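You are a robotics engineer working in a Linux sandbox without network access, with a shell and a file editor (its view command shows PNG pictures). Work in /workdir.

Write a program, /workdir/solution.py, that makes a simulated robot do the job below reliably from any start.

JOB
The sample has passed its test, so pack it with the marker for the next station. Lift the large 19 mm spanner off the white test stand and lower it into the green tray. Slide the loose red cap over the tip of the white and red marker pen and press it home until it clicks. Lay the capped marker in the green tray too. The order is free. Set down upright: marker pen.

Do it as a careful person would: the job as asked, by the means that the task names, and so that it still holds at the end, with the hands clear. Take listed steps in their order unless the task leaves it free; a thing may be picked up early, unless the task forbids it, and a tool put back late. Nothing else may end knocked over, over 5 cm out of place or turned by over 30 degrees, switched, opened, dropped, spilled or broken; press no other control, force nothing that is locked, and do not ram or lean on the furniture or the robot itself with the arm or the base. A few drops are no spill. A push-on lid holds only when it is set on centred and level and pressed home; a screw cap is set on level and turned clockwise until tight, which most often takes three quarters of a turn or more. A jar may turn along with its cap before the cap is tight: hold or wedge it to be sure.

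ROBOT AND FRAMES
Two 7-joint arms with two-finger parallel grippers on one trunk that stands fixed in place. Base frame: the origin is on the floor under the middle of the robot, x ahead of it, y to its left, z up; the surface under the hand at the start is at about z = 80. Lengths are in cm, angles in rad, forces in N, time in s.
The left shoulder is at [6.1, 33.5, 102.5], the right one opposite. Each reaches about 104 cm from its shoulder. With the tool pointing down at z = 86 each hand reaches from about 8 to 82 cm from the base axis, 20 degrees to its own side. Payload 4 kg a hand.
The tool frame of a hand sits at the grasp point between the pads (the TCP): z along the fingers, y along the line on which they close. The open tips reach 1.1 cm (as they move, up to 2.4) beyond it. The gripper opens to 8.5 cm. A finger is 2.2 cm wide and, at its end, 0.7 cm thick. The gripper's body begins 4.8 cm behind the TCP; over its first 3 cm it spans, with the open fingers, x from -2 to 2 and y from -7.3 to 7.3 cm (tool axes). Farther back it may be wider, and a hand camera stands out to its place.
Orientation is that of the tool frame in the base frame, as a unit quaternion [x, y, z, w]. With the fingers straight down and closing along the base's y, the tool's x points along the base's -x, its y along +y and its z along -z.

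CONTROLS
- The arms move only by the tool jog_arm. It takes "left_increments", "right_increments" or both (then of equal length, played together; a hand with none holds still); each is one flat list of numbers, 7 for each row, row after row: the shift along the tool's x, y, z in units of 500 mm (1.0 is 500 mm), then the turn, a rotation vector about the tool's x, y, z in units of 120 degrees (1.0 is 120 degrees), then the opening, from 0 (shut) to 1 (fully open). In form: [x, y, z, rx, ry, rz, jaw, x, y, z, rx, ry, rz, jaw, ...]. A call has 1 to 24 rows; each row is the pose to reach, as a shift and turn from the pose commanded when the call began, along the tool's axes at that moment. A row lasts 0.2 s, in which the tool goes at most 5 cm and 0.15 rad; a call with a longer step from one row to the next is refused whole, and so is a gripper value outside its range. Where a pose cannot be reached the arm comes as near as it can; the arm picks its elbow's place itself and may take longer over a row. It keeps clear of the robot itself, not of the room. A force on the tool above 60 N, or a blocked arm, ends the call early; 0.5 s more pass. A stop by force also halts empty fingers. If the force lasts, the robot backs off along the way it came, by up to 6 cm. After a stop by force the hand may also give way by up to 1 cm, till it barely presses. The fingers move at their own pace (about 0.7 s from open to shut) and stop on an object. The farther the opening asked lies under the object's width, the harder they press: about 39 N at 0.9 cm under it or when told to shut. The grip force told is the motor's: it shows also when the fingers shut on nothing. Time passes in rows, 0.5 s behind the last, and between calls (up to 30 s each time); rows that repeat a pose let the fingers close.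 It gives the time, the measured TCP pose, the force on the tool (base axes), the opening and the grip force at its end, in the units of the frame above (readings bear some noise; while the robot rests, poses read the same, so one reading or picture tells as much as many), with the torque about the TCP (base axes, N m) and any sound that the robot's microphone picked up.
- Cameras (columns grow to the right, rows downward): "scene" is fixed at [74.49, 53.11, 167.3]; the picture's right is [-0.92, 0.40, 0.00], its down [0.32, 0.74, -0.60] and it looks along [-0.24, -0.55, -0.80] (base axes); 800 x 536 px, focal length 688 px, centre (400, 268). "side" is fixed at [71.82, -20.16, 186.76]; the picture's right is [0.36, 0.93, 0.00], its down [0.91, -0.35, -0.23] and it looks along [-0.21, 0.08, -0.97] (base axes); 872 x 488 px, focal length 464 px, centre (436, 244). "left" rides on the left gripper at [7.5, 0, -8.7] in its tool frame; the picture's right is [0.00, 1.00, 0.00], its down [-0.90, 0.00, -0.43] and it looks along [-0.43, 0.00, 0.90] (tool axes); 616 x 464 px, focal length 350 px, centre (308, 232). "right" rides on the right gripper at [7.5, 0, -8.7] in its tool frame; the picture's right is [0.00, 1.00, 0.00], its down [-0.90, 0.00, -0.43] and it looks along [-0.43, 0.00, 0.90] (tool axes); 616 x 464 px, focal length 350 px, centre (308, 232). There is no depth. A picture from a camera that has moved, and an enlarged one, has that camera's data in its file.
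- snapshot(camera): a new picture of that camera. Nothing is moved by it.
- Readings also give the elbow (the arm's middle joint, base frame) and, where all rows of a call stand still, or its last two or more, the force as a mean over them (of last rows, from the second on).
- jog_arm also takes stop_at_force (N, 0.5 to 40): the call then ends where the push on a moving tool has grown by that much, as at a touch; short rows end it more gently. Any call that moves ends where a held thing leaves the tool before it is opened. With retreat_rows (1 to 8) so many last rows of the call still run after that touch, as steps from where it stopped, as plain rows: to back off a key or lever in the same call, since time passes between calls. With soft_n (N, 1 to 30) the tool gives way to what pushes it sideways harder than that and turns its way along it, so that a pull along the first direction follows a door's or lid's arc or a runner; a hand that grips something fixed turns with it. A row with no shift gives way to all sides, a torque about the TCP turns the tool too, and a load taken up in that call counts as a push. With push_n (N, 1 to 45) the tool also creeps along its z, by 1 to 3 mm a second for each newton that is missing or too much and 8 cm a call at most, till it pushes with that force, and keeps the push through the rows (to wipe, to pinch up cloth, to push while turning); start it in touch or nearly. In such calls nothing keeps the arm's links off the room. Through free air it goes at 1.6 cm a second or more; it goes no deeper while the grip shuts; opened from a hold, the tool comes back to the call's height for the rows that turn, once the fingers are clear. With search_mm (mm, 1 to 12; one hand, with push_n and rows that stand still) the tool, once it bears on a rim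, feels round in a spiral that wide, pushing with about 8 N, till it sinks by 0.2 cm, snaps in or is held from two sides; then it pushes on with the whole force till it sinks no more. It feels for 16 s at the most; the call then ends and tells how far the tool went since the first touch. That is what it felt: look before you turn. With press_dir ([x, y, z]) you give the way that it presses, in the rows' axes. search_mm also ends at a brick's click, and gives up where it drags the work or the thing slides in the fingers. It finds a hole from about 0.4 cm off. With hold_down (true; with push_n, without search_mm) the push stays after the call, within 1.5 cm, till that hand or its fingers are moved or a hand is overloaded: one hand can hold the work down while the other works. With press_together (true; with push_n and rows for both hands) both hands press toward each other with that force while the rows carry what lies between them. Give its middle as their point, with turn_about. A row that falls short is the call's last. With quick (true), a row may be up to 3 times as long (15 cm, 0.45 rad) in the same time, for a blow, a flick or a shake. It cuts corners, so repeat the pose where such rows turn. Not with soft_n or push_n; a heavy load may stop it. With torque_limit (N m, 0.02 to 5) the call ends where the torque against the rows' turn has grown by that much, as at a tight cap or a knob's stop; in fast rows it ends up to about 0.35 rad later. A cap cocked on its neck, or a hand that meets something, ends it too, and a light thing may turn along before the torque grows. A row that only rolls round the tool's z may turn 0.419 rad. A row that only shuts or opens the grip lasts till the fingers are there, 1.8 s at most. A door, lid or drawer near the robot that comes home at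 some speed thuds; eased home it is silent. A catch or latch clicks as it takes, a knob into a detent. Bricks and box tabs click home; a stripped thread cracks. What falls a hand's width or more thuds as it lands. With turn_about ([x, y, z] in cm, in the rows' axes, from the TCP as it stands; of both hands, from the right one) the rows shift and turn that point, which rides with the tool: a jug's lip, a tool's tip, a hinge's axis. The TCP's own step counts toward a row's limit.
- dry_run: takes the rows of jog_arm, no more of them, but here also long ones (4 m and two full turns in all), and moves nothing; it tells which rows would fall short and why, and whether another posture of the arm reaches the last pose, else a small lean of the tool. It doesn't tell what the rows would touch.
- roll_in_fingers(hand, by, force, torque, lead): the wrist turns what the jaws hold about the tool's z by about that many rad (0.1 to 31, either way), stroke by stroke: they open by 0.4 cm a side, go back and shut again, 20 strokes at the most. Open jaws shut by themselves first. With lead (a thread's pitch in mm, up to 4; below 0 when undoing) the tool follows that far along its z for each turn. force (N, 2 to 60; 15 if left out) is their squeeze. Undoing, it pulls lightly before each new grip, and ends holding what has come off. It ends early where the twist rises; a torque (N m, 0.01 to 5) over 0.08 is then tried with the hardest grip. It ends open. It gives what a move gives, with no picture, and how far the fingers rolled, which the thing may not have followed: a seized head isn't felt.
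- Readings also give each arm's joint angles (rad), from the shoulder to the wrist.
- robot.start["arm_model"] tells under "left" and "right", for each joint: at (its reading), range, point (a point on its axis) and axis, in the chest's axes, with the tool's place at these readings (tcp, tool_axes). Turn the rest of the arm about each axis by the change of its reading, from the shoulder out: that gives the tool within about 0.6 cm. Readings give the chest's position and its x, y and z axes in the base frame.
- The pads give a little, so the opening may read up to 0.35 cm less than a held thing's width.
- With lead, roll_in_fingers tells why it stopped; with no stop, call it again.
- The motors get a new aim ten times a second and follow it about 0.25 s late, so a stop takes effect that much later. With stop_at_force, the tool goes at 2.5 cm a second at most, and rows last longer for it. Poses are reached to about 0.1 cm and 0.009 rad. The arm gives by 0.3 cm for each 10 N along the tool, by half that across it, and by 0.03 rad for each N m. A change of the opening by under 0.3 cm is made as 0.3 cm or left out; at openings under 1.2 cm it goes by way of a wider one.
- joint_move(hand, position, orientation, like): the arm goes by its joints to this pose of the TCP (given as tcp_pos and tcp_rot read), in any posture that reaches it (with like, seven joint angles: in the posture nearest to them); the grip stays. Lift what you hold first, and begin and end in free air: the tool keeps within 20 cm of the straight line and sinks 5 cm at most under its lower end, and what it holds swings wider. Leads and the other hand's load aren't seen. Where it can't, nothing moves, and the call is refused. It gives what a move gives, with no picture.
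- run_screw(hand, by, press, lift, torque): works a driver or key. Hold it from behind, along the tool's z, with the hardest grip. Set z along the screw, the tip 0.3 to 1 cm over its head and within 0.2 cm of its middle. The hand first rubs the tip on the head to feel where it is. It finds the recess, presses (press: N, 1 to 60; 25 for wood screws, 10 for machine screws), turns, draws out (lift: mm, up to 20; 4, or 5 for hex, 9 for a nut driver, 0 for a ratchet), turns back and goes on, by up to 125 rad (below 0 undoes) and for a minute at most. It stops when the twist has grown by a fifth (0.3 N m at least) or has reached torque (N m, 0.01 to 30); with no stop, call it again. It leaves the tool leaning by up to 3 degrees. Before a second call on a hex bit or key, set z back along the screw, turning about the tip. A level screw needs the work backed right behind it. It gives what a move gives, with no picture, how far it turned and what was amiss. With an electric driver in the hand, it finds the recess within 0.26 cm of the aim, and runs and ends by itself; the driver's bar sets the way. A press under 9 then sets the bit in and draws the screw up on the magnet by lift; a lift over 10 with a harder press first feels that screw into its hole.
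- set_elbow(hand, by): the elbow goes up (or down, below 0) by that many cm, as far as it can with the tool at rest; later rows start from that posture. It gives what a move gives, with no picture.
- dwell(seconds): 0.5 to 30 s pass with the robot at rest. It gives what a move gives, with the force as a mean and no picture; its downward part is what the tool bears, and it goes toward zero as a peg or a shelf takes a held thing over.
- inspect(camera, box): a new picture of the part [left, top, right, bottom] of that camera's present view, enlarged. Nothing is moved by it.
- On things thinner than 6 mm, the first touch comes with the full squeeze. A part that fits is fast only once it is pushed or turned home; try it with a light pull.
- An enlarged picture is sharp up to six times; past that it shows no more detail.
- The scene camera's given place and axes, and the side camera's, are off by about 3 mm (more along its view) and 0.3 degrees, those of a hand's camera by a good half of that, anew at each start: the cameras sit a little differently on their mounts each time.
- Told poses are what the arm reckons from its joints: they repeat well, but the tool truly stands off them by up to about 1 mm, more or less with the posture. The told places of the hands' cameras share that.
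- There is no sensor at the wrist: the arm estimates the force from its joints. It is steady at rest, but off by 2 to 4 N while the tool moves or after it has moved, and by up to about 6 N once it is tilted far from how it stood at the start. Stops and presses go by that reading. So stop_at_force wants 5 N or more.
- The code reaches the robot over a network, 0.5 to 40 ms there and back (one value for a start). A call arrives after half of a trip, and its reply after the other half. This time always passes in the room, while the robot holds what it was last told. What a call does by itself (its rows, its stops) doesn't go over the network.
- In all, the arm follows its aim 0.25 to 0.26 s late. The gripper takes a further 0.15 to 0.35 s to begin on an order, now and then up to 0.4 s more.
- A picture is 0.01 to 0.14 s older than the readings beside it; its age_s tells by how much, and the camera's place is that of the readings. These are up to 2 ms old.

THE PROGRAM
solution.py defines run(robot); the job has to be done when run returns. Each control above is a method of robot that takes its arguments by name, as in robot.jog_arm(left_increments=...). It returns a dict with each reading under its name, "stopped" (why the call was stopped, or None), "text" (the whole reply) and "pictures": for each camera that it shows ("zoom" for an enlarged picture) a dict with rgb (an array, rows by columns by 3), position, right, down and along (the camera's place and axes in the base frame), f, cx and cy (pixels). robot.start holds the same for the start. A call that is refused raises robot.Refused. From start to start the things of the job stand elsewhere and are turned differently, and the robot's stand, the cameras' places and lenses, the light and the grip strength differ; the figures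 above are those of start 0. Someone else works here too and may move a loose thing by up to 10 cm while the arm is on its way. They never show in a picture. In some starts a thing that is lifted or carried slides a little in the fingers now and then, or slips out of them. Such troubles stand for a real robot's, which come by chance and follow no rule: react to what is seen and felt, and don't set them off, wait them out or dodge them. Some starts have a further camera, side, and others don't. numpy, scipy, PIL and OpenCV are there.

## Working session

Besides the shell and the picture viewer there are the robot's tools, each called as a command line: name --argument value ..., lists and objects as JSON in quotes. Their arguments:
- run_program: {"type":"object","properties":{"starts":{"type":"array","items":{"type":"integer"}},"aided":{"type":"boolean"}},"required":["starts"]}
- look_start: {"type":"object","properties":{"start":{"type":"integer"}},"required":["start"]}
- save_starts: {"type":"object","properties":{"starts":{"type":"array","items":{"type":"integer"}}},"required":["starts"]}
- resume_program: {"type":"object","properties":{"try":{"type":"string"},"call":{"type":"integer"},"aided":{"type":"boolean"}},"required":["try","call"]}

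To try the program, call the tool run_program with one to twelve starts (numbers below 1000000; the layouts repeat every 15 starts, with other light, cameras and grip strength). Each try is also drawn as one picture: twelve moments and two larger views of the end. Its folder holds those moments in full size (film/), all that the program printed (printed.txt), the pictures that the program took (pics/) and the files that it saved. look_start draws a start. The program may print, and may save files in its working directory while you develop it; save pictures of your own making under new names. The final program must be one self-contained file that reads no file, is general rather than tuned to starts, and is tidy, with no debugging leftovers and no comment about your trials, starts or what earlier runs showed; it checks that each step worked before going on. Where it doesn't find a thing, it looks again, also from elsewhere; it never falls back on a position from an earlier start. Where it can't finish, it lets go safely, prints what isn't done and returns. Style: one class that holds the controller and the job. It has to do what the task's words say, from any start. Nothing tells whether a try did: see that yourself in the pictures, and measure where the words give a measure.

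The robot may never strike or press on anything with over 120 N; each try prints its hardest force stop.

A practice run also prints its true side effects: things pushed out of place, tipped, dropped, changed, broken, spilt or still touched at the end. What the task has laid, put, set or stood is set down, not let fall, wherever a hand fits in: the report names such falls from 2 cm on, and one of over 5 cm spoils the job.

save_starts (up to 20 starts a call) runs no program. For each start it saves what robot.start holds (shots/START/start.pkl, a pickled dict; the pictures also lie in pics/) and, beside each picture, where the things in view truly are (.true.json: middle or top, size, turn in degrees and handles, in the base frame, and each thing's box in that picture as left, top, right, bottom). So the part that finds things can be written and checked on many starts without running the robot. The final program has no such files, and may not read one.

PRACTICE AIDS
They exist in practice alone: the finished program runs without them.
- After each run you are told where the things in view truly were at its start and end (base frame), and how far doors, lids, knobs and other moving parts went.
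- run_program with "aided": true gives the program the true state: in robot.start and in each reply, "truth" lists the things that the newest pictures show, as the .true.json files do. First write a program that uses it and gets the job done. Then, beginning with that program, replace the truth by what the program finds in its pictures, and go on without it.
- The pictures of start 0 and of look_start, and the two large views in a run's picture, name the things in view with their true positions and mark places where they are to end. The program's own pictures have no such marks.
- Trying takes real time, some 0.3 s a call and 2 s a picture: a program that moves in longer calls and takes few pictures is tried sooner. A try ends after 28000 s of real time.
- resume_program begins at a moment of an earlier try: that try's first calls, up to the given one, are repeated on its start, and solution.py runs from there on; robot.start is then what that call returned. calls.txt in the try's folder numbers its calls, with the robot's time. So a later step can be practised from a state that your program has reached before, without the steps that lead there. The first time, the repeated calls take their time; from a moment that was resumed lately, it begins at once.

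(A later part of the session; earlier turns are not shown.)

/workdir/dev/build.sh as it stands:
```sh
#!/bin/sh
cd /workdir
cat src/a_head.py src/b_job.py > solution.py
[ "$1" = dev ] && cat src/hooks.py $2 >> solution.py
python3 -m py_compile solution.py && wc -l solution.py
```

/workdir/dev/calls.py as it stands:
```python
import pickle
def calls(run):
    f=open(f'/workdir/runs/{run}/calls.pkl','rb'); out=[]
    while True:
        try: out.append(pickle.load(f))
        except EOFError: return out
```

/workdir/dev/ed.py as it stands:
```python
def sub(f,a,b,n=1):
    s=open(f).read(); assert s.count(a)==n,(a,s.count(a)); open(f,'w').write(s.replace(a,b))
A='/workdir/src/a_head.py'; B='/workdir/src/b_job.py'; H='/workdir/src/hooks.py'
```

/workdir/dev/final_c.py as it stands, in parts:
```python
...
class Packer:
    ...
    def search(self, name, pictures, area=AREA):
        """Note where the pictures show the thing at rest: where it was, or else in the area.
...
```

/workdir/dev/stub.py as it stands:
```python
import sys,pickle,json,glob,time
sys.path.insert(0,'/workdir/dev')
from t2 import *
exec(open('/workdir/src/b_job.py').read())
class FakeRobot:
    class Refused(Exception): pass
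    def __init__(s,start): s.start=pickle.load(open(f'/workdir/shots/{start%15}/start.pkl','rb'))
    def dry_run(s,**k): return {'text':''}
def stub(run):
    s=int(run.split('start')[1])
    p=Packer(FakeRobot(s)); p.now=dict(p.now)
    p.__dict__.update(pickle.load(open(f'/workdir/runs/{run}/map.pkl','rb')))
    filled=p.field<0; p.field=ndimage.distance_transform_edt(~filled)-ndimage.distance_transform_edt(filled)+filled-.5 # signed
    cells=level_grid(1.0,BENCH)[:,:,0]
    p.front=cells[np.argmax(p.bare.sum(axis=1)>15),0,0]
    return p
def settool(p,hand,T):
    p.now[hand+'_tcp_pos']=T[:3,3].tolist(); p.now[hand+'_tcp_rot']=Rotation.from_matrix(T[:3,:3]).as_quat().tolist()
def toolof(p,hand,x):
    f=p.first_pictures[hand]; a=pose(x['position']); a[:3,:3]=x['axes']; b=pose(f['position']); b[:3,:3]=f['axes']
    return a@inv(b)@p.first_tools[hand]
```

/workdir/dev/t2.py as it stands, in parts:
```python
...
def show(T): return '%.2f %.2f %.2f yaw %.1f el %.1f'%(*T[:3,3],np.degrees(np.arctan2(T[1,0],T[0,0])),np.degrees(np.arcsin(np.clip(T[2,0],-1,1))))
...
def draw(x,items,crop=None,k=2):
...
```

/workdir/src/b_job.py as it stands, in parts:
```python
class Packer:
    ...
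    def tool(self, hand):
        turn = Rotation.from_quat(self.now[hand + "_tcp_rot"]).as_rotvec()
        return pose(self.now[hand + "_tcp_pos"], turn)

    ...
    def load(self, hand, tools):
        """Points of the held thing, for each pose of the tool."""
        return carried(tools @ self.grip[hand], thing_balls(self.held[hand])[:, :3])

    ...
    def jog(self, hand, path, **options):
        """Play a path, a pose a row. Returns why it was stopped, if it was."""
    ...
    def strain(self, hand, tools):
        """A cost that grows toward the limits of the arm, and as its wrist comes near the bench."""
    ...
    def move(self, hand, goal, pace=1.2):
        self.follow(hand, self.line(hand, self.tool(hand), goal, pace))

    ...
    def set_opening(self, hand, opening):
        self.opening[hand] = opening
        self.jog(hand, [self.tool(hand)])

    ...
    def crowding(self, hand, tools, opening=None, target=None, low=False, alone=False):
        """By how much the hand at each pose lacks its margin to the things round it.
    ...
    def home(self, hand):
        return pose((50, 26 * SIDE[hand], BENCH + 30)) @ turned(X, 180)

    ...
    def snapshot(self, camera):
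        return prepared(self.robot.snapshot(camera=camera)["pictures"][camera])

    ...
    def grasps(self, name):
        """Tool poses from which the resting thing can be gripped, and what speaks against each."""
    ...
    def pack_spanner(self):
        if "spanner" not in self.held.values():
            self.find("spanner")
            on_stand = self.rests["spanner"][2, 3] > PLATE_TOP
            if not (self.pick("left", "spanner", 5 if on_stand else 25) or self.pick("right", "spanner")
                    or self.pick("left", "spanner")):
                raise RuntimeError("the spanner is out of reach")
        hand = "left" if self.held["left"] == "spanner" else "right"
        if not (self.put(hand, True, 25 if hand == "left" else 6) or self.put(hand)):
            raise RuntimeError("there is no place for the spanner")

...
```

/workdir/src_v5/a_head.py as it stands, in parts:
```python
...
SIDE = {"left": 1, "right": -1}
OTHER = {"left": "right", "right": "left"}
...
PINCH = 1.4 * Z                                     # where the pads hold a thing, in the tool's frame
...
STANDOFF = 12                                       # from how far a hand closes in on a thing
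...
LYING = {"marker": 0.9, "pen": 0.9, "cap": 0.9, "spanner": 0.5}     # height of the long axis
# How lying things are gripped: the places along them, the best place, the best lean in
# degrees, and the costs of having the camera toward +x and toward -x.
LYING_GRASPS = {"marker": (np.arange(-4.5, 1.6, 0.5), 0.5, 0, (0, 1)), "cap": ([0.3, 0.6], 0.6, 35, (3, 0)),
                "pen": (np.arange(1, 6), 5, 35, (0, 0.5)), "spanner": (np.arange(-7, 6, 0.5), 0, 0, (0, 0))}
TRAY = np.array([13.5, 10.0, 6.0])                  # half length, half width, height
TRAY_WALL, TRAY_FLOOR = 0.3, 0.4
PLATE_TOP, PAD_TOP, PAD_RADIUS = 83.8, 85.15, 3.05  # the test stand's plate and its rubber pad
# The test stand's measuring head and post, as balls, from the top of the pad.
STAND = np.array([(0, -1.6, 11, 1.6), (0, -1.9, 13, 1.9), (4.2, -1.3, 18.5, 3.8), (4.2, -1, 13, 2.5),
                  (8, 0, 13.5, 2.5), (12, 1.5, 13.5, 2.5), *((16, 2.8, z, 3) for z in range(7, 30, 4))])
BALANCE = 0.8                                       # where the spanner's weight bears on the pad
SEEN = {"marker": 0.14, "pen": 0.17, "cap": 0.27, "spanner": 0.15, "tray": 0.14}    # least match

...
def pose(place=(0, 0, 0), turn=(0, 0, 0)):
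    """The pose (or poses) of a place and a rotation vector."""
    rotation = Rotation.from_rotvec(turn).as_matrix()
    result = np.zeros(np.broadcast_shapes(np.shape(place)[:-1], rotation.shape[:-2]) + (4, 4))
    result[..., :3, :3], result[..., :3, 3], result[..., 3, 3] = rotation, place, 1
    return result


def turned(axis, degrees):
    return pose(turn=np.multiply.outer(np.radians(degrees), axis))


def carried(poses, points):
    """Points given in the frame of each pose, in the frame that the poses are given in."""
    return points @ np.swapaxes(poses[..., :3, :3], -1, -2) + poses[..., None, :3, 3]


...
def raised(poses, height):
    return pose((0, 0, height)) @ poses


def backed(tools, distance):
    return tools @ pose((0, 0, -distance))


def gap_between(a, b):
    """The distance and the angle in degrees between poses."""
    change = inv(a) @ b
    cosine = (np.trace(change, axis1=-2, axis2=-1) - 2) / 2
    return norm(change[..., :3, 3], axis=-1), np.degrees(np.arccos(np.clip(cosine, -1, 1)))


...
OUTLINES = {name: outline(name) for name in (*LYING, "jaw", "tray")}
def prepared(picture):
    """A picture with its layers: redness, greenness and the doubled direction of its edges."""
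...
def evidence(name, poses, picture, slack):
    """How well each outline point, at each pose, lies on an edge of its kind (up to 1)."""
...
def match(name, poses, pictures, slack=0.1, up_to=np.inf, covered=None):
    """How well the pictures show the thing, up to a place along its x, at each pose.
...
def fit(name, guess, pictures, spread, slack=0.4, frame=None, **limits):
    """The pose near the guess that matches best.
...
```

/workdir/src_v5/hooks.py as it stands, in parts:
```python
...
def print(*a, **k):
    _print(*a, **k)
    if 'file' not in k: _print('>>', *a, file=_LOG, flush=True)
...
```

```bash
cd /workdir/dev; grep -l inhand.pkl *.py; cat t13.py | head -60; python3 - <<'E'
import pickle
D=pickle.load(open('inhand.pkl','rb')); print(len(D), D[0].keys()); import collections
print(collections.Counter(len(d['pics']) for d in D)); print(sorted(d['tilt'] for d in D))
E
python3 - <<'E'
from PIL import Image
r='/workdir/runs/042_start321/pics/'
ims=[Image.open(r+f).convert('RGB').resize((616,464)) for f in('160_left.png','161_right.png','176_left.png','177_right.png')]
m=Image.new('RGB',(1232,928))
for i,x in enumerate(ims): m.paste(x,(616*(i%2),464*(i//2)))
m.save('m.png')
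E
```

```text
t12.py
t13.py
t17.py
# evaluate in-hand fitting
from stub import *
from multiprocessing import Pool
D=pickle.load(open('inhand.pkl','rb'))
def true_pose(d):
    w=d['tool']@d['grip']; best=None
    tilt=min(d['tilt'],180-d['tilt'])
    # pivot about tool y and shift to match the true centre and tilt
    P=pose(PINCH); out=[]
    for a in np.arange(-35,35,.25):
        T=d['tool']@P@turned(Y,a)@inv(P)@d['grip']; T[:3,3]=d['centre']
        e=abs(np.degrees(np.arcsin(T[2,0]))); g=inv(d['tool'])@T
        z=g[2,3]-g[0,3]*g[2,0]/g[0,0]
        out.append((abs(e-tilt)+abs(a)*.05+3*max(abs(z-1.5)-.6,0),a,T))
    return min(out,key=lambda o:o[0])[1:]
def ends(T): return carried(T,np.array([[-12,0,0],[12,0,0.]]))
def case(a):
    i,pivot,slide=a; d=D[i]
    tilt=min(d['tilt'],180-d['tilt'])
    if tilt>35 or i in (32,33,82): return None
    p=Packer.__new__(Packer); p.now={}; h=d['hand']; settool(p,h,d['tool']); p.held={h:'spanner'}; p.grip={}
    p.now[h+'_width']=1.6
    a0,T=true_pose(d); P=pose(PINCH)
    prior=d['grip'] if not(pivot or slide) else pose((slide,0,0))@P@turned(Y,pivot)@inv(P)@inv(d['tool'])@T
    p.note_grip(h,d['tool']@prior); before=abs(ends(p.held_pose(h))-ends(T))[:,2].max()
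    ok=p.look_in_hand(h,[prepared(x) for x in d['pics']])
    e=ends(p.held_pose(h))-ends(T)
    if not ok: e=e*0+(pivot!=0)*3
    return i,ok,before,abs(e[:,2]).max(),norm(e[:,:2],axis=1).max()
if __name__=='__main__':
    with Pool(4) as pool:
        for pivot,slide in eval(sys.argv[1]):
            R=[r for r in pool.map(case,[(i,pivot,slide) for i in range(len(D))]) if r]
            for label,sel in (('one',lambda d:len(d['pics'])==1),('two',lambda d:len(d['pics'])==2)):
                Q=[r for r in R if sel(D[r[0]])]; z=np.array([r[3] for r in Q]); xy=np.array([r[4] for r in Q])
                print(f'pivot {pivot} slide {slide} {label} n{len(Q)} unseen {sum(not r[1] for r in Q)} prior z med {np.median([r[2] for r in Q]):.2f} | end z err med {np.median(z):.2f} p90 {np.percentile(z,90):.2f} >2: {(z>2).sum()} xy med {np.median(xy):.2f} p90 {np.percentile(xy,90):.2f}',[(r[0],round(float(r[3]),1)) for r in Q if r[3]>2][:7])
122 dict_keys(['run', 'n', 'hand', 'tool', 'grip', 'pics', 'centre', 'yaw', 'tilt'])
Counter({1: 71, 2: 51})
[0.0, 0.0, 0.0, 0.0, 0.0, 0.0, 0.0, 0.0, 0.0, 0.0, 0.0, 0.0, 0.0, 0.0, 0.0, 0.0, 0.0, 0.0, 0.0, 0.0, 0.0, 0.0, 0.0, 0.0, 0.0, 0.0, 0.0, 0.0, 0.0, 0.0, 0.0, 0.0, 0.0, 0.0, 0.0, 0.0, 0.0, 0.0, 0.0, 0.0, 0.0, 0.0, 0.0, 0.0, 0.0, 0.0, 0.0, 0.0, 0.0, 0.0, 0.0, 0.0, 0.0, 0.0, 0.0, 0.0, 1.0, 1.0, 1.0, 1.0, 1.0, 1.0, 1.0, 1.0, 1.0, 1.0, 1.0, 1.0, 1.0, 1.0, 1.0, 1.0, 2.0, 2.0, 2.0, 2.0, 2.0, 2.0, 3.0, 3.0, 3.0, 3.0, 3.0, 4.0, 4.0, 4.0, 4.0, 4.0, 4.0, 6.0, 6.0, 7.0, 8.0, 8.0, 9.0, 10.0, 10.0, 12.0, 15, 16.0, 16.0, 16.0, 26.0, 27.0, 32.0, 61.0, 70.0, 71.0, 74.0, 75.0, 75.0, 110.0, 120.0, 120.0, 174.0, 176.0, 178.0, 179.0, 180.0, 180.0, 180.0, 180.0]
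```

View /workdir/dev/m.png

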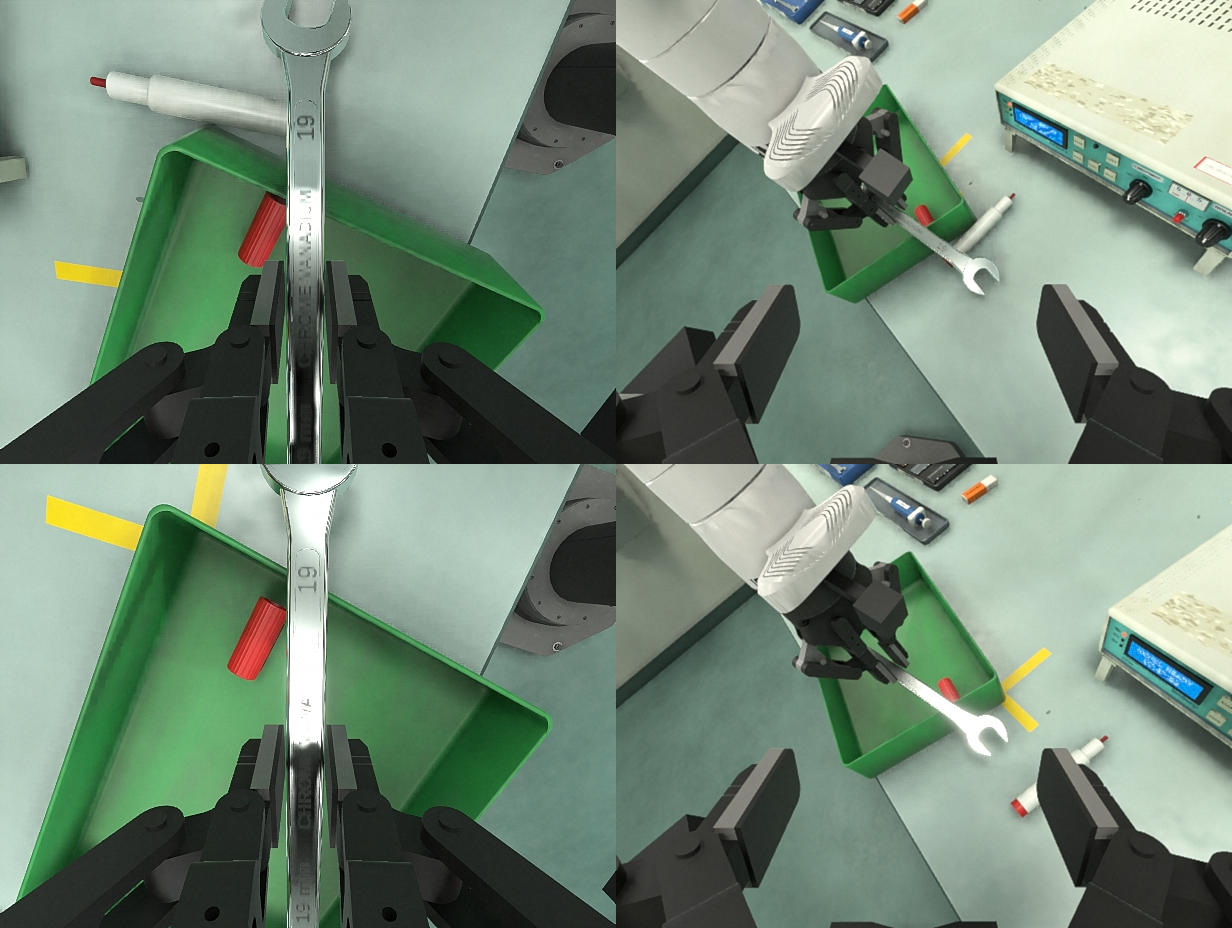

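```bash
cd /workdir/dev; cat > t20.py <<'E'
# coarse grid of swings on two-view cases
from stub import *
from multiprocessing import Pool
from PIL import Image
import calls as C
D=pickle.load(open('inhand.pkl','rb'))
def pic(f):
    c=json.load(open(f[:-3]+'json')); return {**{k:np.array(v) if isinstance(v,list) else v for k,v in c.items()},'rgb':np.array(Image.open(f).convert('RGB'))}
r=C.calls('042_start321'); E_=[]
for n,(a,b),tilt in((136,(160,161),36),(151,(176,177),20)):
    c=[c for c in r if c[0]<=n and c[1]=='jog_arm'][-1][3]
    E_.append(dict(run='321',n=n,hand='left',tool=pose(c['left_tcp_pos'],Rotation.from_quat(c['left_tcp_rot']).as_rotvec()),grip=pose((.54,0,2.0))@turned(X,180),tilt=tilt,
       pics=[pic(f'/workdir/runs/042_start321/pics/{a}_left.png'),pic(f'/workdir/runs/042_start321/pics/{b}_right.png')]))
D=E_+D
def case(i):
    d=D[i]; h=d['hand']; pics=[prepared(x) for x in d['pics']]
    if len(pics)<2: return None
    guess=d['tool']@d['grip']; across=d['tool'][:3,1]
    pads=guess@pose(carried(inv(d['grip']),PINCH[None])[0,0]*X); pads[:3,1:3]=np.column_stack([across,np.cross(pads[:3,0],across)])
    t=time.process_time()
    piv,sl,dp=np.array(list(product(range(-60,61,3),np.arange(-3,3.1,.5),(-.6,0,.6)))).T
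    G=pads@pose(np.outer(dp,Z))@turned(Y,piv)@pose(np.outer(sl,X))@inv(pads)@guess
    s=match('spanner',G,pics,0.25); t=time.process_time()-t
    o=[]
    for sel in (abs(piv)<=12,abs(piv)>=21):
        k=np.where(sel,s,-1).argmax()
        f=fit('spanner',G[k],pics,(.45,.1,.27,0,3.6,.4),.22,pads)
        o+=[round(float(s[k]),2),round(float(match('spanner',f[None],pics,.1)[0]),2),int(gap_between(guess,f)[1]),int(np.degrees(np.arcsin(f[2,0])))]
    return i,d['run'],d['tilt'],o[:4],o[4:],round(t,2)
if __name__=='__main__':
    with Pool(2) as pool: R=[r for r in pool.map(case,range(len(D))) if r]
    for r in R[:2]: print(r)
    print(len(R))
    for r in sorted(R[2:],key=lambda r:-(r[4][1]/r[3][1]))[:14]: print(r)
E
python3 t20.py
```

```text
(0, '321', 36, [0.11, 0.11, 0, 0], [0.13, 0.14, 51, -50], 0.1)
(1, '321', 20, [0.1, 0.13, 19, -12], [0.13, 0.15, 63, -56], 0.1)
53
(37, '019_start35', 27.0, [0.08, 0.11, 6, 6], [0.08, 0.11, 28, 28], 0.08)
(38, '019_start37', 0.0, [0.16, 0.19, 7, 7], [0.1, 0.19, 13, 12], 0.07)
(3, '015_start6', 0.0, [0.16, 0.21, 4, 4], [0.13, 0.2, 13, 13], 0.11)
(56, '021_start41', 3.0, [0.13, 0.14, 5, -1], [0.1, 0.13, 43, -39], 0.09)
(10, '016_start13', 0.0, [0.23, 0.25, 0, 0], [0.16, 0.23, 10, 10], 0.09)
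(50, '020_start43', 0.0, [0.27, 0.32, 0, 0], [0.17, 0.29, 7, 6], 0.08)
(66, '022_start43', 1.0, [0.26, 0.31, 0, 0], [0.17, 0.28, 8, 7], 0.09)
(115, '035_start233', 26.0, [0.11, 0.13, 14, 39], [0.1, 0.11, 46, -21], 0.08)
(12, '017_start16', 1.0, [0.27, 0.28, 1, 0], [0.15, 0.23, 6, 5], 0.09)
(98, '035_start230', 1.0, [0.13, 0.16, 4, 5], [0.11, 0.12, 37, -36], 0.08)
(94, '035_start229', 3.0, [0.14, 0.17, 0, -3], [0.1, 0.12, 42, -45], 0.09)
(36, '019_start34', 1.0, [0.16, 0.16, 6, 6], [0.11, 0.11, 52, -53], 0.09)
(13, '017_start16', 0.0, [0.16, 0.18, 4, 4], [0.1, 0.12, 26, -26], 0.09)
(33, '019_start31', 0.0, [0.15, 0.18, 2, 2], [0.1, 0.12, 26, -26], 0.1)
```

```bash
cd /workdir/dev; sed -i 's/np.arange(-3,3.1,.5),(-.6,0,.6))/np.arange(-3,3.1,.5),(-1.6,-1.2,-.8,-.4,0,.4))/' t20.py; python3 t20.py | head -12; cat > t21.py <<'E'
exec(open('t20.py').read().split('def case')[0])
ims=[]
for d,c,yaw in zip(E_,((61.2,14.2,87.9),(60.9,26.8,88.4)),(-80,-74)):
    T=pose(c)@turned(Z,yaw)@turned(Y,d['tilt']); pics=[prepared(x) for x in d['pics']]
    print(show(inv(d['tool'])@T), match('spanner',T[None],pics,.1),[match('spanner',T[None],[x],.1) for x in pics])
    f=fit('spanner',T,pics,(.25,.1,.15,0,2,.4),.12); print(show(f),match('spanner',f[None],pics,.1))
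    e=np.array([evidence('spanner',f[None],x,.1)[0] for x in pics]); parts=OUTLINES['spanner'][3]
    for v in e: print([round(float(np.nanmean(v[parts==k])),2) for k in range(parts.max()+1)])
    ims+=[cv2.resize(draw(x,[('spanner',f)]),(616,464),interpolation=cv2.INTER_AREA) for x in pics]
Image.fromarray(np.vstack([np.hstack(ims[:2]),np.hstack(ims[2:])])).save('m.png')
E
python3 t21.py 2>&1 | grep -v -i warn
```

```text
(0, '321', 36, [0.12, 0.14, 6, 7], [0.13, 0.14, 50, -50], 0.17)
(1, '321', 20, [0.09, 0.13, 19, -12], [0.15, 0.17, 50, -44], 0.13)
53
(37, '019_start35', 27.0, [0.08, 0.11, 6, 6], [0.08, 0.11, 28, 28], 0.16)
(56, '021_start41', 3.0, [0.13, 0.14, 5, -1], [0.11, 0.14, 44, -40], 0.15)
(38, '019_start37', 0.0, [0.16, 0.21, 1, 1], [0.13, 0.2, 14, -13], 0.15)
(66, '022_start43', 1.0, [0.26, 0.31, 0, 0], [0.16, 0.29, 8, 7], 0.18)
(10, '016_start13', 0.0, [0.23, 0.24, 0, 0], [0.14, 0.22, 9, 9], 0.14)
(50, '020_start43', 0.0, [0.27, 0.32, 0, 0], [0.16, 0.29, 7, 6], 0.16)
(12, '017_start16', 1.0, [0.27, 0.28, 1, 0], [0.14, 0.23, 6, 5], 0.13)
(36, '019_start34', 1.0, [0.15, 0.16, 6, 6], [0.11, 0.13, 42, -42], 0.15)
(31, '019_start15', 12.0, [0.21, 0.24, 12, 12], [0.15, 0.19, 19, 19], 0.12)
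  for v in e: print([round(float(np.nanmean(v[parts==k])),2) for k in range(parts.max()+1)])
0.41 -0.03 3.55 yaw 0.2 el 36.1 [0.09475889] [array([0.1493079]), array([0.07520837])]
61.35 14.10 87.66 yaw -79.9 el -32.2 [0.13871884]
[0.59, 0.61, 0.47, 0.66, 0.71, 0.4, nan, nan, nan, nan, 0.35]
[0.27, 0.06, 0.13, 0.04, 0.2, 0.13, -0.1, 0.2, -0.18, 0.35, -0.03]
0.60 -0.01 3.34 yaw 0.7 el 26.6 [0.09608284] [array([0.10148786]), array([0.08551425])]
60.93 26.91 88.00 yaw -75.6 el -14.7 [0.16615637]
[0.59, 0.34, 0.37, 0.55, 0.3, 0.03, nan, nan, nan, nan, nan]
[0.23, 0.18, 0.45, 0.27, 0.26, 0.26, 0.42, 0.3, 0.07, -0.15, 0.33]
```

View /workdir/dev/m.png

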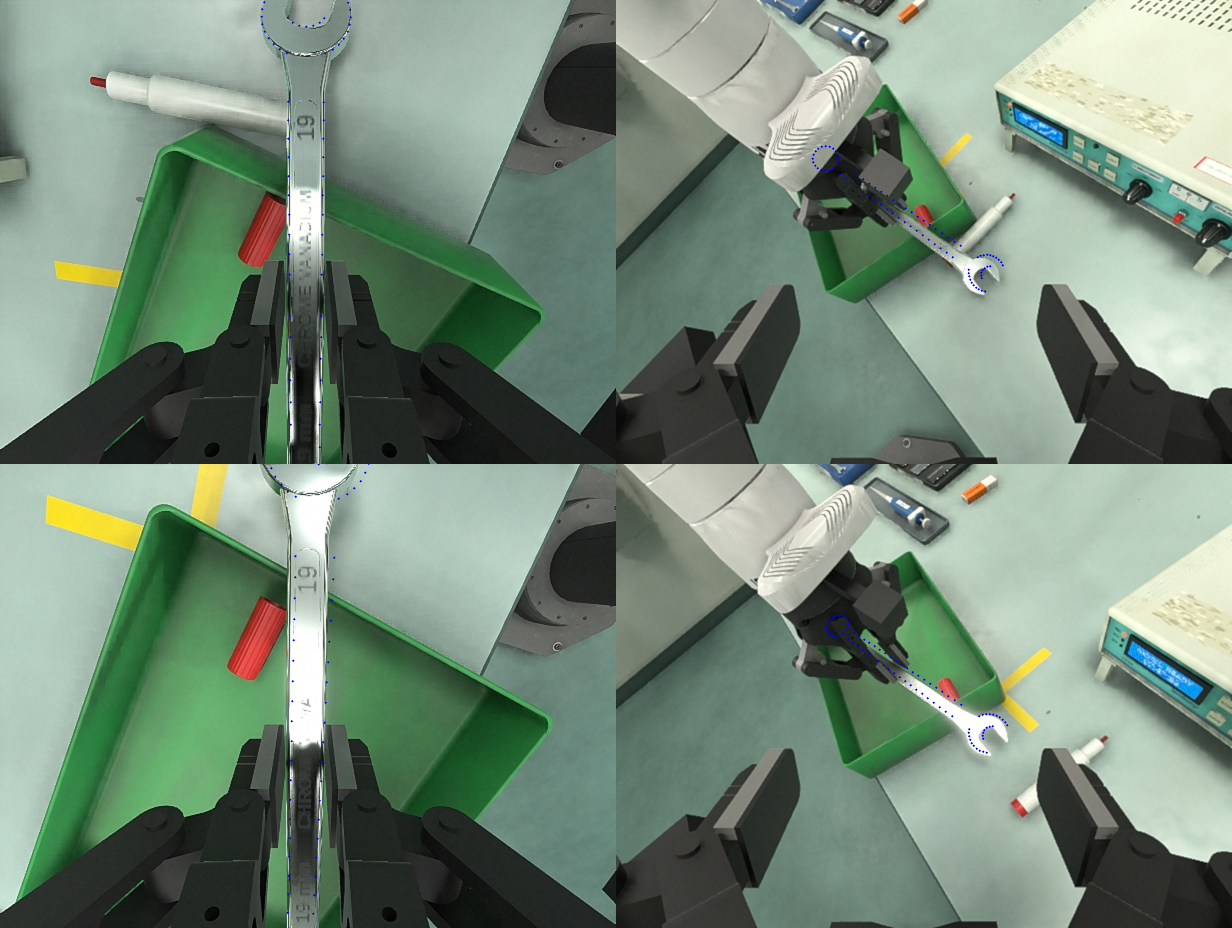

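```bash
cd /workdir; for s in 300 303 304 305; do echo $s $(cat runs/036_start$s/printed.txt); done; grep -n "spanner" runs/042_start317/log.txt runs/042_start320/log.txt runs/042_start323/log.txt runs/042_start325/log.txt | grep -E "seize left|close_in left|look_in" | cut -c1-200; grep -h "pick left spanner True" runs/0[2-4]*/log.txt | sed 's/.*grip (\([-0-9.]*\) .* h\([-0-9.]*\) .*/\1 \2/' | awk '{s=($2>90||$2<-90)?$1:-$1; printf "%.1f ", s}'
```

```text
300 Done.
303 Done.
304 Done.
305 Done.
runs/042_start320/log.txt:81:#179 265s close_in left spanner tool (52.46 -12.79 82.45 h-88.9 e0.0) z [-0. -0. -1.] in thing [ 0.   -0.    1.95] crowd 0.00 cpu 0.4
runs/042_start320/log.txt:83:#183 270s seize left spanner (52.46 -12.79 80.50 h-88.9 e0.0) z [-0. -0. -1.] F [-1.9, 1.3, 2.1] w 1.55 cpu 0.0
runs/042_start323/log.txt:64:#144 223s close_in left spanner tool (52.38 -7.93 82.45 h-89.2 e0.0) z [-0. -0. -1.] in thing [0.   0.   1.95] crowd 0.00 cpu 0.3
runs/042_start323/log.txt:66:#148 228s seize left spanner (52.38 -7.93 80.50 h-89.2 e0.0) z [-0. -0. -1.] F [-0.2, -1.3, -0.6] w 1.56 cpu 0.0
runs/042_start325/log.txt:67:#150 231s close_in left spanner tool (47.96 -14.71 82.45 h-90.3 e0.0) z [-0.  0. -1.] in thing [0.   0.   1.95] crowd 0.00 cpu 0.3
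runs/042_start325/log.txt:69:#154 237s seize left spanner (47.96 -14.71 80.50 h-90.3 e0.0) z [ 0.01 -0.   -1.  ] F [2.2, 1.3, 2.1] w 1.56 cpu 0.0
0.1 0.1 -0.0 0.0 0.0 0.1 -0.0 0.0 0.0 0.0 -0.0 0.1 0.0 -0.0 -2.0 0.1 0.1 0.0 -0.5 -0.5 -0.0 0.0 -0.0 -0.0 0.0 -0.0 -0.0 0.0 2.5 0.0 0.0 -1.0 -0.0 0.1 0.4 -0.9 0.1 -0.9 -0.3 0.1 -0.9 -0.4 -1.2 -0.4 -1.6 0.0 -0.5 0.0 0.0 
```

```bash
cd /workdir; grep -n "snapshot" runs/036_start300/calls.txt | tail -12; tail -40 runs/036_start300/calls.txt | tr '\n' ';'; sed -n 178,190p runs/042_start323/calls.txt >/dev/null; sed -n 143,150p runs/042_start323/calls.txt; grep -n "survey\|put \|Setback" runs/042_start323/log.txt | cut -c1-220
```

```text
56:56 90.1 s snapshot
64:64 104.5 s snapshot
65:65 104.5 s snapshot
73:73 118.5 s snapshot
74:74 118.5 s snapshot
81:81 131.8 s snapshot
83:83 133.9 s snapshot
89:89 141.1 s snapshot
95:95 154.9 s snapshot
96:96 154.9 s snapshot
105:105 170.3 s snapshot
106:106 170.3 s snapshot
75 118.9 s dry_run;76 122.8 s jog_arm;77 123.2 s dry_run;78 126.9 s jog_arm;79 127.3 s dry_run;80 131.8 s jog_arm;81 131.8 s snapshot;82 133.9 s jog_arm;83 133.9 s snapshot;84 135.2 s jog_arm;85 137.8 s jog_arm;86 138.5 s jog_arm;87 139.6 s jog_arm;88 141.1 s jog_arm;89 141.1 s snapshot;90 143.7 s dry_run;91 148.6 s jog_arm;92 152.3 s jog_arm;93 152.5 s dry_run;94 154.9 s jog_arm;95 154.9 s snapshot;96 154.9 s snapshot;97 156.0 s dry_run;98 157.3 s jog_arm;99 160.4 s jog_arm;100 163.8 s jog_arm;101 165.4 s jog_arm;102 166.3 s jog_arm;103 167.6 s jog_arm;104 170.3 s jog_arm;105 170.3 s snapshot;106 170.3 s snapshot;107 170.7 s dry_run;108 175.6 s jog_arm;109 176.5 s jog_arm;110 176.6 s dry_run;111 179.0 s jog_arm;112 179.0 s inspect;113 179.4 s dry_run;114 181.5 s jog_arm;143 222.8 s jog_arm
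144 222.8 s snapshot
145 223.8 s jog_arm
146 226.3 s jog_arm
147 227.0 s jog_arm
148 228.3 s jog_arm
149 229.9 s jog_arm
150 232.5 s dry_run
5:#18 23s survey pad [ 73.30122492 -28.64159037  85.15      ] cpu 18.0
14:>> Setback: the cap slipped out of the left hand.
47:#110 169s put left tray=True True spanner(73.20 -27.85 85.65 h-82.4 e0.0) tray(51.46 24.67 80.00 h81.4 e0.0) pen(46.32 35.26 86.30 h-143.6 e90.0) cpu 1.9
56:#125 191s put right tray=True False tray(51.46 24.67 80.00 h81.4 e0.0) pen(46.32 35.26 86.30 h-143.6 e90.0) cpu 0.1
61:#137 212s put right tray=False True tray(51.46 24.67 80.00 h81.4 e0.0) pen(46.32 35.26 86.30 h-143.6 e90.0) spanner(52.00 -9.00 80.50 h-90.0 e0.0) cpu 3.4
74:#166 258s put left tray=True True pen(46.32 35.26 86.30 h-143.6 e90.0) tray(51.46 24.67 80.00 h81.4 e0.0) spanner(51.68 25.38 80.90 h-130.4 e0.0) cpu 4.1
```

```bash
cd /workdir; cat src/a_head.py src/b_job.py > solution.py; cat >> solution.py <<'E'
def run(robot):
    import pickle
    class P(Packer):
        def __init__(s):
            s.robot=robot; s.now=robot.start; s.opening={'left':0.0}; s.held={}; s.clicked=False
            s.shoulder={'left':np.array([6.1,33.5,102.5])}
    p=P()
    def true():
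        for cam in('left','scene'):
            t=[x for x in robot.snapshot(camera=cam)['truth'] if x['name']=='spanner']
            if t: return t[0]
    t=true(); print(t, p.now['left_tcp_pos'])
    T=turned(Z,-90)@p.tool('left'); T[:3,3]=(43,-8,85); p.move('left',T)
    for s in np.arange(2.2,-1.5,-0.2):
        t=true(); T=p.tool('left'); T[0,3]+=40.2+s-t['centre'][0]; T[2,3]=82.9; p.move('left',T)
        T[2,3]=82.45; p.move('left',T,0.2); before=true()
        p.set_opening('left',3.0); p.jog('left',[p.tool('left')]*6); t=true()
        print(round(s,1),before['centre'],before['yaw'],'->',t and (t['centre'],t['tilt']))
        if not t or t['tilt']>3 or t['centre'][2]<79: break
        p.set_opening('left',0.0); p.move('left',raised(p.tool('left'),0.6))
E
```

```text
(no output)
```

resume_program --try "042_start323" --call 149 --aided true

```text
start 323: the program ran to its end; ended at 303 s after 91 calls; force stops 0; side effects: spanner tipped; spanner on the floor; spanner was dropped, not set down; picture: runs/045_start323/film.png
truly, at the start (base frame, cm): spanner middle [73.2, -27.9, 85.6], turned -82.0 degrees; pass tray top [51.6, 24.6, 80.4], turned -99.0 degrees; marker pen middle [56.9, -6.9, 80.9], turned -90.0 degrees; handwheel middle [52.4, -80.0, 100.9], turned to -0.0 degrees (shut -1350.0, open 1560.0); pass tray middle [51.6, 24.6, 83.0], turned -99.0 degrees; stop key middle [68.7, 5.0, 87.9], slid to -0.0 (shut 0.0, open 0.2); list key middle [68.5, 1.3, 87.9], slid to -0.0 (shut 0.0, open 0.2); save key middle [68.4, 5.0, 85.7], slid to -0.0 (shut 0.0, open 0.2); start key middle [68.3, 3.1, 85.7], slid to -0.0 (shut 0.0, open 0.2); mode key middle [68.3, 1.3, 85.7], slid to -0.0 (shut 0.0, open 0.2); end point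 knob middle [67.5, -1.9, 86.3], turned to 0.0 degrees (shut -60.0, open 60.0); waste beaker middle [58.5, -49.6, 83.1], turned -140.0 degrees; left tilt foot middle [68.4, 15.5, 81.9], turned to -0.0 degrees (shut 0.0, open 95.0); balance knob middle [67.4, -8.3, 86.5], turned to 0.0 degrees (shut -120.0, open 120.0); marker cap middle [50.9, -17.0, 82.2], turned -90.0 degrees; water beaker middle [59.0, -43.4, 83.1], turned -138.0 degrees
truly, at the end (base frame, cm): spanner middle [45.9, -6.7, 0.5], turned 4.0 degrees; pass tray top [51.6, 24.6, 80.4], turned -99.0 degrees; marker pen middle [46.7, 35.1, 86.3], turned 27.0 degrees; bottle cap middle [59.7, -38.0, 88.8], turned -98.0 degrees; bottle cap middle [60.2, -33.0, 88.8], turned -123.0 degrees; test cell middle [76.3, -30.4, 97.1], slid to -0.2 (shut -0.2, open 0.4); chrome electrolyte bottle middle [59.7, -38.0, 84.7], turned -98.0 degrees; balance knob middle [67.4, -8.3, 86.5], turned to 0.0 degrees (shut -120.0, open 120.0); right tilt foot middle [67.7, -9.3, 81.9], turned to -0.0 degrees (shut 0.0, open 95.0); reset button middle [67.4, -5.7, 86.0], slid to -0.0 (shut 0.0, open 0.2); nickel electrolyte bottle middle [60.2, -33.0, 84.7], turned -123.0 degrees; water beaker middle [59.0, -43.4, 83.1], turned -138.0 degrees; end point knob middle [67.5, -1.9, 86.3], turned to 0.0 degrees (shut -60.0, open 60.0); test head middle [82.0, -28.7, 101.9], slid to 9.0 (shut 0.0, open 10.0); waste beaker middle [58.5, -49.6, 83.1], turned -140.0 degrees; mode key middle [68.3, 1.3, 85.7], slid to -0.0 (shut 0.0, open 0.2)
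truly, parts that move: handwheel turns from -1350 (shut) to 1560 (open) degrees: -0 at the start, -0 to -0 on the way, -0 at the end; stop key slides from 0 (shut) to 2 (open) mm: -0 at the start, -0 to -0 on the way, -0 at the end; list key slides from 0 (shut) to 2 (open) mm: -0 at the start, -0 to -0 on the way, -0 at the end; save key slides from 0 (shut) to 2 (open) mm: -0 at the start, -0 to -0 on the way, -0 at the end; start key slides from 0 (shut) to 2 (open) mm: -0 at the start, -0 to -0 on the way, -0 at the end; mode key slides from 0 (shut) to 2 (open) mm: -0 at the start, -0 to -0 on the way, -0 at the end; end point knob turns from -60 (shut) to 60 (open) degrees: 0 at the start, 0 to 0 on the way, 0 at the end; left tilt foot turns from 0 (shut) to 95 (open) degrees: -0 at the start, -0 to -0 on the way, -0 at the end
{'name': 'spanner', 'centre': [52.4, -8.8, 83.0], 'size': [25.8, 4.1, 1.1], 'yaw': -89.0, 'tilt': 0, 'foot_top_z': [82.4, 83.6]} [52.41, -7.94, 85.01]
2.2 [42.4, -8.0, 80.5] -179.0 -> ([42.5, -8.0, 80.4], 1)
2.0 [42.1, -8.0, 80.4] -180.0 -> ([42.1, -8.0, 80.3], 1)
1.8 [42.0, -8.0, 80.3] -180.0 -> ([42.0, -8.0, 80.3], 1)
1.6 [41.7, -8.1, 80.3] -180.0 -> ([41.7, -8.1, 80.3], 1)
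1.4 [41.6, -8.1, 80.3] -180.0 -> ([41.7, -8.1, 80.3], 1)
1.2 [41.4, -8.0, 80.3] -180.0 -> ([41.4, -8.0, 80.3], 1)
1.0 [41.2, -7.9, 80.3] -180.0 -> ([41.2, -7.9, 80.3], 1)
0.8 [40.9, -7.9, 80.3] -180.0 -> ([40.9, -7.9, 80.3], 1)
0.6 [40.9, -7.8, 80.3] -180.0 -> ([40.8, -7.9, 80.3], 1)
0.4 [40.6, -7.8, 80.3] -179.0 -> ([45.9, -6.7, 0.5], 180)
```

```bash
cd /workdir; cp dev/final_c.py solution.py; cat > dev/t22.py <<'E'
import glob,re,numpy as np
for f in sorted(glob.glob('/workdir/runs/*/log.txt')):
    if f.split('/')[-2]<'017': continue
    L=open(f).read().split('\n')
    for i,l in enumerate(L):
        if ' close_in ' in l and ' spanner tool' in l:
            o=[]
            for m in L[max(i-3,0):i]:
                g=re.search(r'search spanner \((\S+) (\S+) (\S+) h(\S+) e(\S+)\) (\[.*?\]) n1 true \(\[(.*?)\], (\S+), (\d+), (\d+)\)',m)
                if g and m.startswith('#'+g[10]+' '):
                    e=np.array(g.groups()[:2],float)-np.array(g[7].split(','),float)[:2]; h=np.radians(float(g[4]))
                    o.append('%+.2f/%+.2f'%(e@(np.cos(h),np.sin(h)),e@(-np.sin(h),np.cos(h))))
            t=re.search(r'tool \(\S+ \S+ (\S+) h(\S+)',l)
            if o and float(t[1])<84: print(f.split('/')[-2],l.split()[3],'cam to jaw' if abs((float(t[2])-float(g[4])+180)%360-180)<90 else 'cam to ring',*o[-2:], l.split('in thing')[1][:8])
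E
python3 dev/t22.py
```

```text
017_start16 left cam to jaw -0.46/+0.07 -0.33/+0.07  [ 0.   
017_start18 left cam to jaw -0.23/-0.24 -0.17/-0.19  [-0.   
017_start20 left cam to jaw -0.25/+0.07 -0.81/-0.01  [-0.72 
017_start20 left cam to ring +0.15/+0.04 +0.12/-0.00  [-0.72 
017_start20 right cam to jaw -0.42/-0.00 -0.28/+0.02  [1.   0
017_start20 right cam to ring -0.03/-0.07 +0.09/-0.14  [1.5  0
017_start20 right cam to ring -0.21/-0.02 -0.09/-0.04  [-2.5  
017_start20 right cam to jaw -0.51/+0.07 -0.70/+0.08  [-3.   
017_start20 right cam to jaw -0.27/+0.08 -0.40/+0.07  [3.5  0
017_start20 right cam to ring -0.29/-0.08 -0.05/-0.08  [ 0.08 
017_start23 left cam to jaw -0.24/-0.09 -0.76/-0.06  [-0.   
017_start27 left cam to ring +0.00/-0.04 +0.22/-0.06  [0.   0
017_start29 left cam to jaw -0.26/+0.26 -0.78/+0.19  [-0.   
018_start15 left cam to jaw +0.06/-0.18 +0.26/-0.15  [-0.58 
018_start17 left cam to jaw -0.33/-0.24 -0.06/-0.22  [ 0.   
018_start19 left cam to jaw +0.10/-0.05 +0.01/-0.08  [0.   0
018_start21 left cam to jaw -0.14/-0.01 -0.64/-0.03  [-0.5  
018_start22 left cam to jaw -0.24/-0.15 -0.45/-0.12  [0.   0
018_start24 left cam to jaw -0.04/-0.26 +0.07/-0.22  [-0.   
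018_start24 left cam to jaw -0.05/-0.21 +0.07/-0.24  [0.   0
018_start24 left cam to jaw -0.06/-0.26 -0.07/-0.23  [ 0.   
019_start31 left cam to jaw -0.34/+0.17 -0.19/+0.17  [0.   0
019_start34 left cam to jaw -0.34/+0.03 -0.84/+0.06  [0.   0
019_start35 left cam to ring -0.52/+0.25 -0.57/-0.30  [ 1.37 
020_start20 left cam to jaw -0.30/-0.08 -0.75/-0.16  [-0.   
020_start27 left cam to jaw -0.09/+0.02 +0.03/+0.06  [0.   0
020_start27 left cam to jaw +0.01/-0.08 +0.09/-0.01  [0.   0
020_start27 left cam to jaw +0.05/+0.09 +0.07/+0.09  [0.   0
020_start27 left cam to jaw -0.02/-0.09 -0.07/-0.10  [0.   0
020_start40 left cam to jaw -0.21/-0.13 -0.58/+0.01  [0.   0
020_start42 left cam to jaw -0.16/+0.10 -0.65/+0.10  [0.   0
020_start42 left cam to jaw -0.21/+0.11 -1.01/+0.20  [0.   0
020_start42 left cam to jaw -0.12/+0.09 -0.66/+0.04  [-0.   
020_start43 left cam to jaw +0.06/+0.26 -0.41/+0.39  [ 0.   
020_start44 left cam to jaw -0.36/+0.34 -0.94/+0.32  [0.   0
021_start41 left cam to jaw -0.17/-0.14 -0.28/-0.19  [0.   0
021_start41 left cam to jaw -0.02/-0.19 -0.47/-0.10  [-0.   
021_start46 left cam to ring -0.13/-0.10 -0.19/-0.15  [-1.82 
021_start46 left cam to ring +0.01/-0.06 +0.37/-0.05  [-0.   
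021_start46 left cam to jaw -0.17/+0.14 -0.39/+0.20  [-0.18 
021_start50 left cam to jaw +0.06/-0.04 -0.39/+0.01  [-0.   
021_start50 left cam to jaw -0.01/-0.04 -0.75/+0.03  [-0.5  
022_start43 left cam to jaw +0.06/+0.24 -0.37/+0.31  [-0.   
022_start43 left cam to jaw +0.19/+0.29 -0.32/+0.27  [-0.68 
022_start43 left cam to jaw +0.04/+0.13 -0.43/+0.05  [0.   0
022_start43 left cam to jaw +0.06/+0.11 -0.41/+0.18  [-0.   
022_start43 left cam to jaw +0.07/+0.08 -0.33/+0.01  [0.   0
022_start43 left cam to jaw +0.12/+0.18 -0.44/+0.16  [-0.   
022_start50 left cam to jaw +0.02/-0.08 -0.43/-0.01  [-0.   
022_start50 left cam to ring -0.02/+0.10 +0.46/+0.08  [ 0.   
022_start50 left cam to jaw -0.13/-0.04 -0.63/-0.02  [0.   0
022_start50 left cam to ring +0.05/+0.02 +0.38/+0.03  [-0.   
022_start52 left cam to jaw -0.26/-0.02 -0.57/-0.02  [ 0.   
022_start52 left cam to ring +0.35/+0.16 +0.80/+0.12  [-0.   
022_start52 left cam to ring +0.19/-0.07 +0.60/-0.06  [-0.   
022_start52 left cam to ring +0.04/-0.01 +0.42/-0.01  [0.   0
022_start52 left cam to jaw -0.18/-0.22 -0.71/-0.17  [ 0.   
024_start111 left cam to ring +0.13/-0.23 +0.17/-0.22  [0.87 0
027_start117 left cam to jaw -0.10/-0.07 -0.11/-0.10  [-1.79 
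027_start117 left cam to jaw -0.13/-0.11 -0.11/-0.10  [-0.   
027_start117 left cam to jaw -0.16/-0.04 -0.13/-0.05  [-0.   
035_start229 left cam to jaw -0.16/-0.11 -0.54/-0.05  [-0.   
035_start230 left cam to jaw +0.09/-0.24 -0.39/-0.14  [-0.   
035_start231 left cam to jaw -0.05/+0.29 -0.61/+0.27  [-0.68 
035_start232 left cam to jaw -0.29/+0.17 -0.61/+0.23  [ 0.   
035_start233 left cam to jaw -0.17/+0.16 -0.46/+0.09  [-0.   
035_start235 left cam to jaw +0.04/+0.07 -0.06/+0.07  [-0.   
042_start320 left cam to jaw -0.18/+0.00 -0.51/+0.07  [ 0.   
042_start321 left cam to jaw -0.07/+0.16 -0.39/+0.16  [-0.5  
042_start323 left cam to jaw -0.51/+0.21 -0.87/+0.19  [0.   0
042_start325 left cam to jaw -0.12/-0.15 -0.29/-0.14  [0.   0
```

```bash
cd /workdir/dev; cat > t23.py <<'E'
from stub import *
runs={}
for f in sorted(glob.glob('/workdir/runs/*/map.pkl')):
    r=f.split('/')[-2]
    if r>'017': runs[int(r.split('start')[1])%15]=r
for lay in sorted(runs):
    p=stub(runs[lay]); o=[]
    if 'spanner' not in p.rests: continue
    p.rests.pop('cap',0); p.rests.pop('marker',0)
    for hand in SIDE:
      for best in (0,0.8):
        LYING_GRASPS['spanner']=(np.arange(-7,6,.5),best,0,(0,0))
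        settool(p,OTHER[hand],p.home(OTHER[hand])@pose((0,-15*SIDE[OTHER[hand]],0))); settool(p,hand,p.home(hand))
        t,c=p.grasps('spanner'); s=backed(t,STANDOFF)
        c=c+p.strain(hand,t)+p.strain(hand,s)/3; b=np.argsort(c)[:1500]
        for share,w in((0,2),(.3,1),(.6,1),(1,1)): c[b]+=w*p.crowding(hand,t[b]+share*(s[b]-t[b]),low=True,opening=3.,target='spanner')**2
        k=b[c[b].argmin()]; g=inv(p.rests['spanner'])@t[k]
        o.append('%s%.1f: c%.1f x%.1f z%s'%(hand[0],best,c[k],g[0,3]-g[0,2]*g[2,3]/g[2,2],g[:2,2].round(1)) if c[k]<25 else '-')
    print(lay,*o,sep=' | ')
E
python3 t23.py
```

```text
0 | l0.0: c7.2 x-4.0 z[0.6 0.3] | l0.8: c8.0 x-4.0 z[0.6 0.3] | r0.0: c3.0 x-4.0 z[0.2 0.3] | r0.8: c3.8 x-4.0 z[0.2 0.3]
1 | l0.0: c7.0 x-4.5 z[0.5 0.4] | l0.8: c7.9 x-4.5 z[0.5 0.4] | r0.0: c4.2 x-4.0 z[0.1 0.4] | r0.8: c5.0 x-4.0 z[0.1 0.4]
2 | l0.0: c7.2 x-4.0 z[0.6 0.3] | l0.8: c8.0 x-4.0 z[0.6 0.3] | r0.0: c3.0 x-4.0 z[0.2 0.3] | r0.8: c3.8 x-4.0 z[0.2 0.3]
3 | l0.0: c5.1 x-4.0 z[0.5 0.2] | l0.8: c5.9 x-4.0 z[0.5 0.2] | r0.0: c3.2 x-4.0 z[0.2 0.3] | r0.8: c4.0 x-4.0 z[0.2 0.3]
4 | l0.0: c5.9 x-4.0 z[0.4 0.4] | l0.8: c6.7 x-4.0 z[0.4 0.4] | r0.0: c3.1 x-4.0 z[0.2 0.3] | r0.8: c3.8 x-4.0 z[0.2 0.3]
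5 | l0.0: c6.0 x-4.0 z[0.4 0.4] | l0.8: c6.7 x-4.0 z[0.4 0.4] | r0.0: c3.1 x-4.0 z[0.2 0.3] | r0.8: c3.8 x-4.0 z[0.2 0.3]
6 | l0.0: c10.8 x-4.5 z[0.6 0.4] | l0.8: c11.7 x-4.5 z[0.6 0.4] | r0.0: c3.5 x-4.0 z[0.2 0.3] | r0.8: c4.3 x-4.0 z[0.2 0.3]
7 | l0.0: c4.6 x-4.0 z[0.4 0.2] | l0.8: c5.4 x-4.0 z[0.4 0.2] | r0.0: c2.6 x-4.0 z[0.3 0.1] | r0.8: c3.4 x-4.0 z[0.3 0.1]
8 | l0.0: c5.3 x-4.0 z[0.5 0.2] | l0.8: c6.1 x-4.0 z[0.5 0.2] | r0.0: c2.5 x-4.0 z[0.3 0.1] | r0.8: c3.3 x-4.0 z[0.3 0.1]
9 | l0.0: c5.3 x-4.0 z[0.5 0.2] | l0.8: c6.0 x-4.0 z[0.5 0.2] | r0.0: c2.5 x-4.0 z[0.3 0.1] | r0.8: c3.3 x-4.0 z[0.3 0.1]
10 | l0.0: c5.3 x-4.0 z[0.5 0.2] | l0.8: c6.0 x-4.0 z[0.5 0.2] | r0.0: c2.5 x-4.0 z[0.3 0.1] | r0.8: c3.3 x-4.0 z[0.3 0.1]
11 | l0.0: c4.5 x-4.0 z[0.4 0.2] | l0.8: c5.3 x-4.0 z[0.4 0.2] | r0.0: c2.6 x-4.0 z[0.3 0.1] | r0.8: c3.4 x-4.0 z[0.3 0.1]
12 | l0.0: c5.9 x-4.0 z[0.4 0.4] | l0.8: c6.7 x-4.0 z[0.4 0.4] | r0.0: c3.0 x-4.0 z[0.2 0.3] | r0.8: c3.8 x-4.0 z[0.2 0.3]
13 | l0.0: c16.9 x-4.5 z[0.6 0.4] | l0.8: c17.8 x-4.5 z[0.6 0.4] | r0.0: c3.6 x-4.0 z[0.2 0.3] | r0.8: c4.4 x-4.0 z[0.2 0.3]
14 | l0.0: c7.2 x-4.0 z[0.6 0.3] | l0.8: c8.0 x-4.0 z[0.6 0.3] | r0.0: c3.0 x-4.0 z[0.2 0.3] | r0.8: c3.8 x-4.0 z[0.2 0.3]
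```

```bash
cd /workdir/dev; python3 - <<'E'
from ed import *
sub(A,"BALANCE = 0.8                                       # where the spanner's weight bears on the pad\n","")
sub(A,"# How lying things are gripped:","BALANCE = 0.8                                       # the place along the spanner where it balances\n# How lying things are gripped:")
sub(A,'''LYING_GRASPS = {"marker": (np.arange(-4.5, 1.6, 0.5), 0.5, 0, (0, 1)), "cap": ([0.3, 0.6], 0.6, 35, (3, 0)),
                "pen": (np.arange(1, 6), 5, 35, (0, 0.5)), "spanner": (np.arange(-7, 6, 0.5), 0, 0, (0, 0))}''',
'''LYING_GRASPS = {
    "marker": (np.arange(-4.5, 1.6, 0.5), 0.5, 0, (0, 1)),
    "cap": ([0.3, 0.6], 0.6, 35, (3, 0)),
    "pen": (np.arange(1, 6), 5, 35, (0, 0.5)),
    "spanner": (np.arange(-7, 6, 0.5), BALANCE, 0, (0, 0)),
}''')
sub(B,'"spanner", 5 if on_stand','"spanner", 6 if on_stand')
E
cd ..; dev/build.sh dev; for r in 022_start43 022_start50 022_start52 036_start301 035_start233 019_start35 020_start27 020_start42; do echo $r $(grep -c slipped runs/$r/printed.txt) $(grep "look_in_hand" runs/$r/log.txt 2>/dev/null| tail -n +1 | grep -o "\], [-0-9.]*, [0-9]*, [0-9]*)" | awk -F, '{printf "%s", $3}'); done
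```

```text
1527 solution.py
022_start43 0 70 70 1 1 0 70 176 180 110 4 0
022_start50 0 55 56 0 0 61 178 180 120 2 0
022_start52 5 70 71 1 6 71 179 174 120 0 1
036_start301 3
035_start233 1 53 54 1 0 0 0 0 0 16 16 16 26
019_start35 1 55 55 0 27
020_start27 2 70 70 0 0 1 0
020_start42 3 54 54 1 4 0
```

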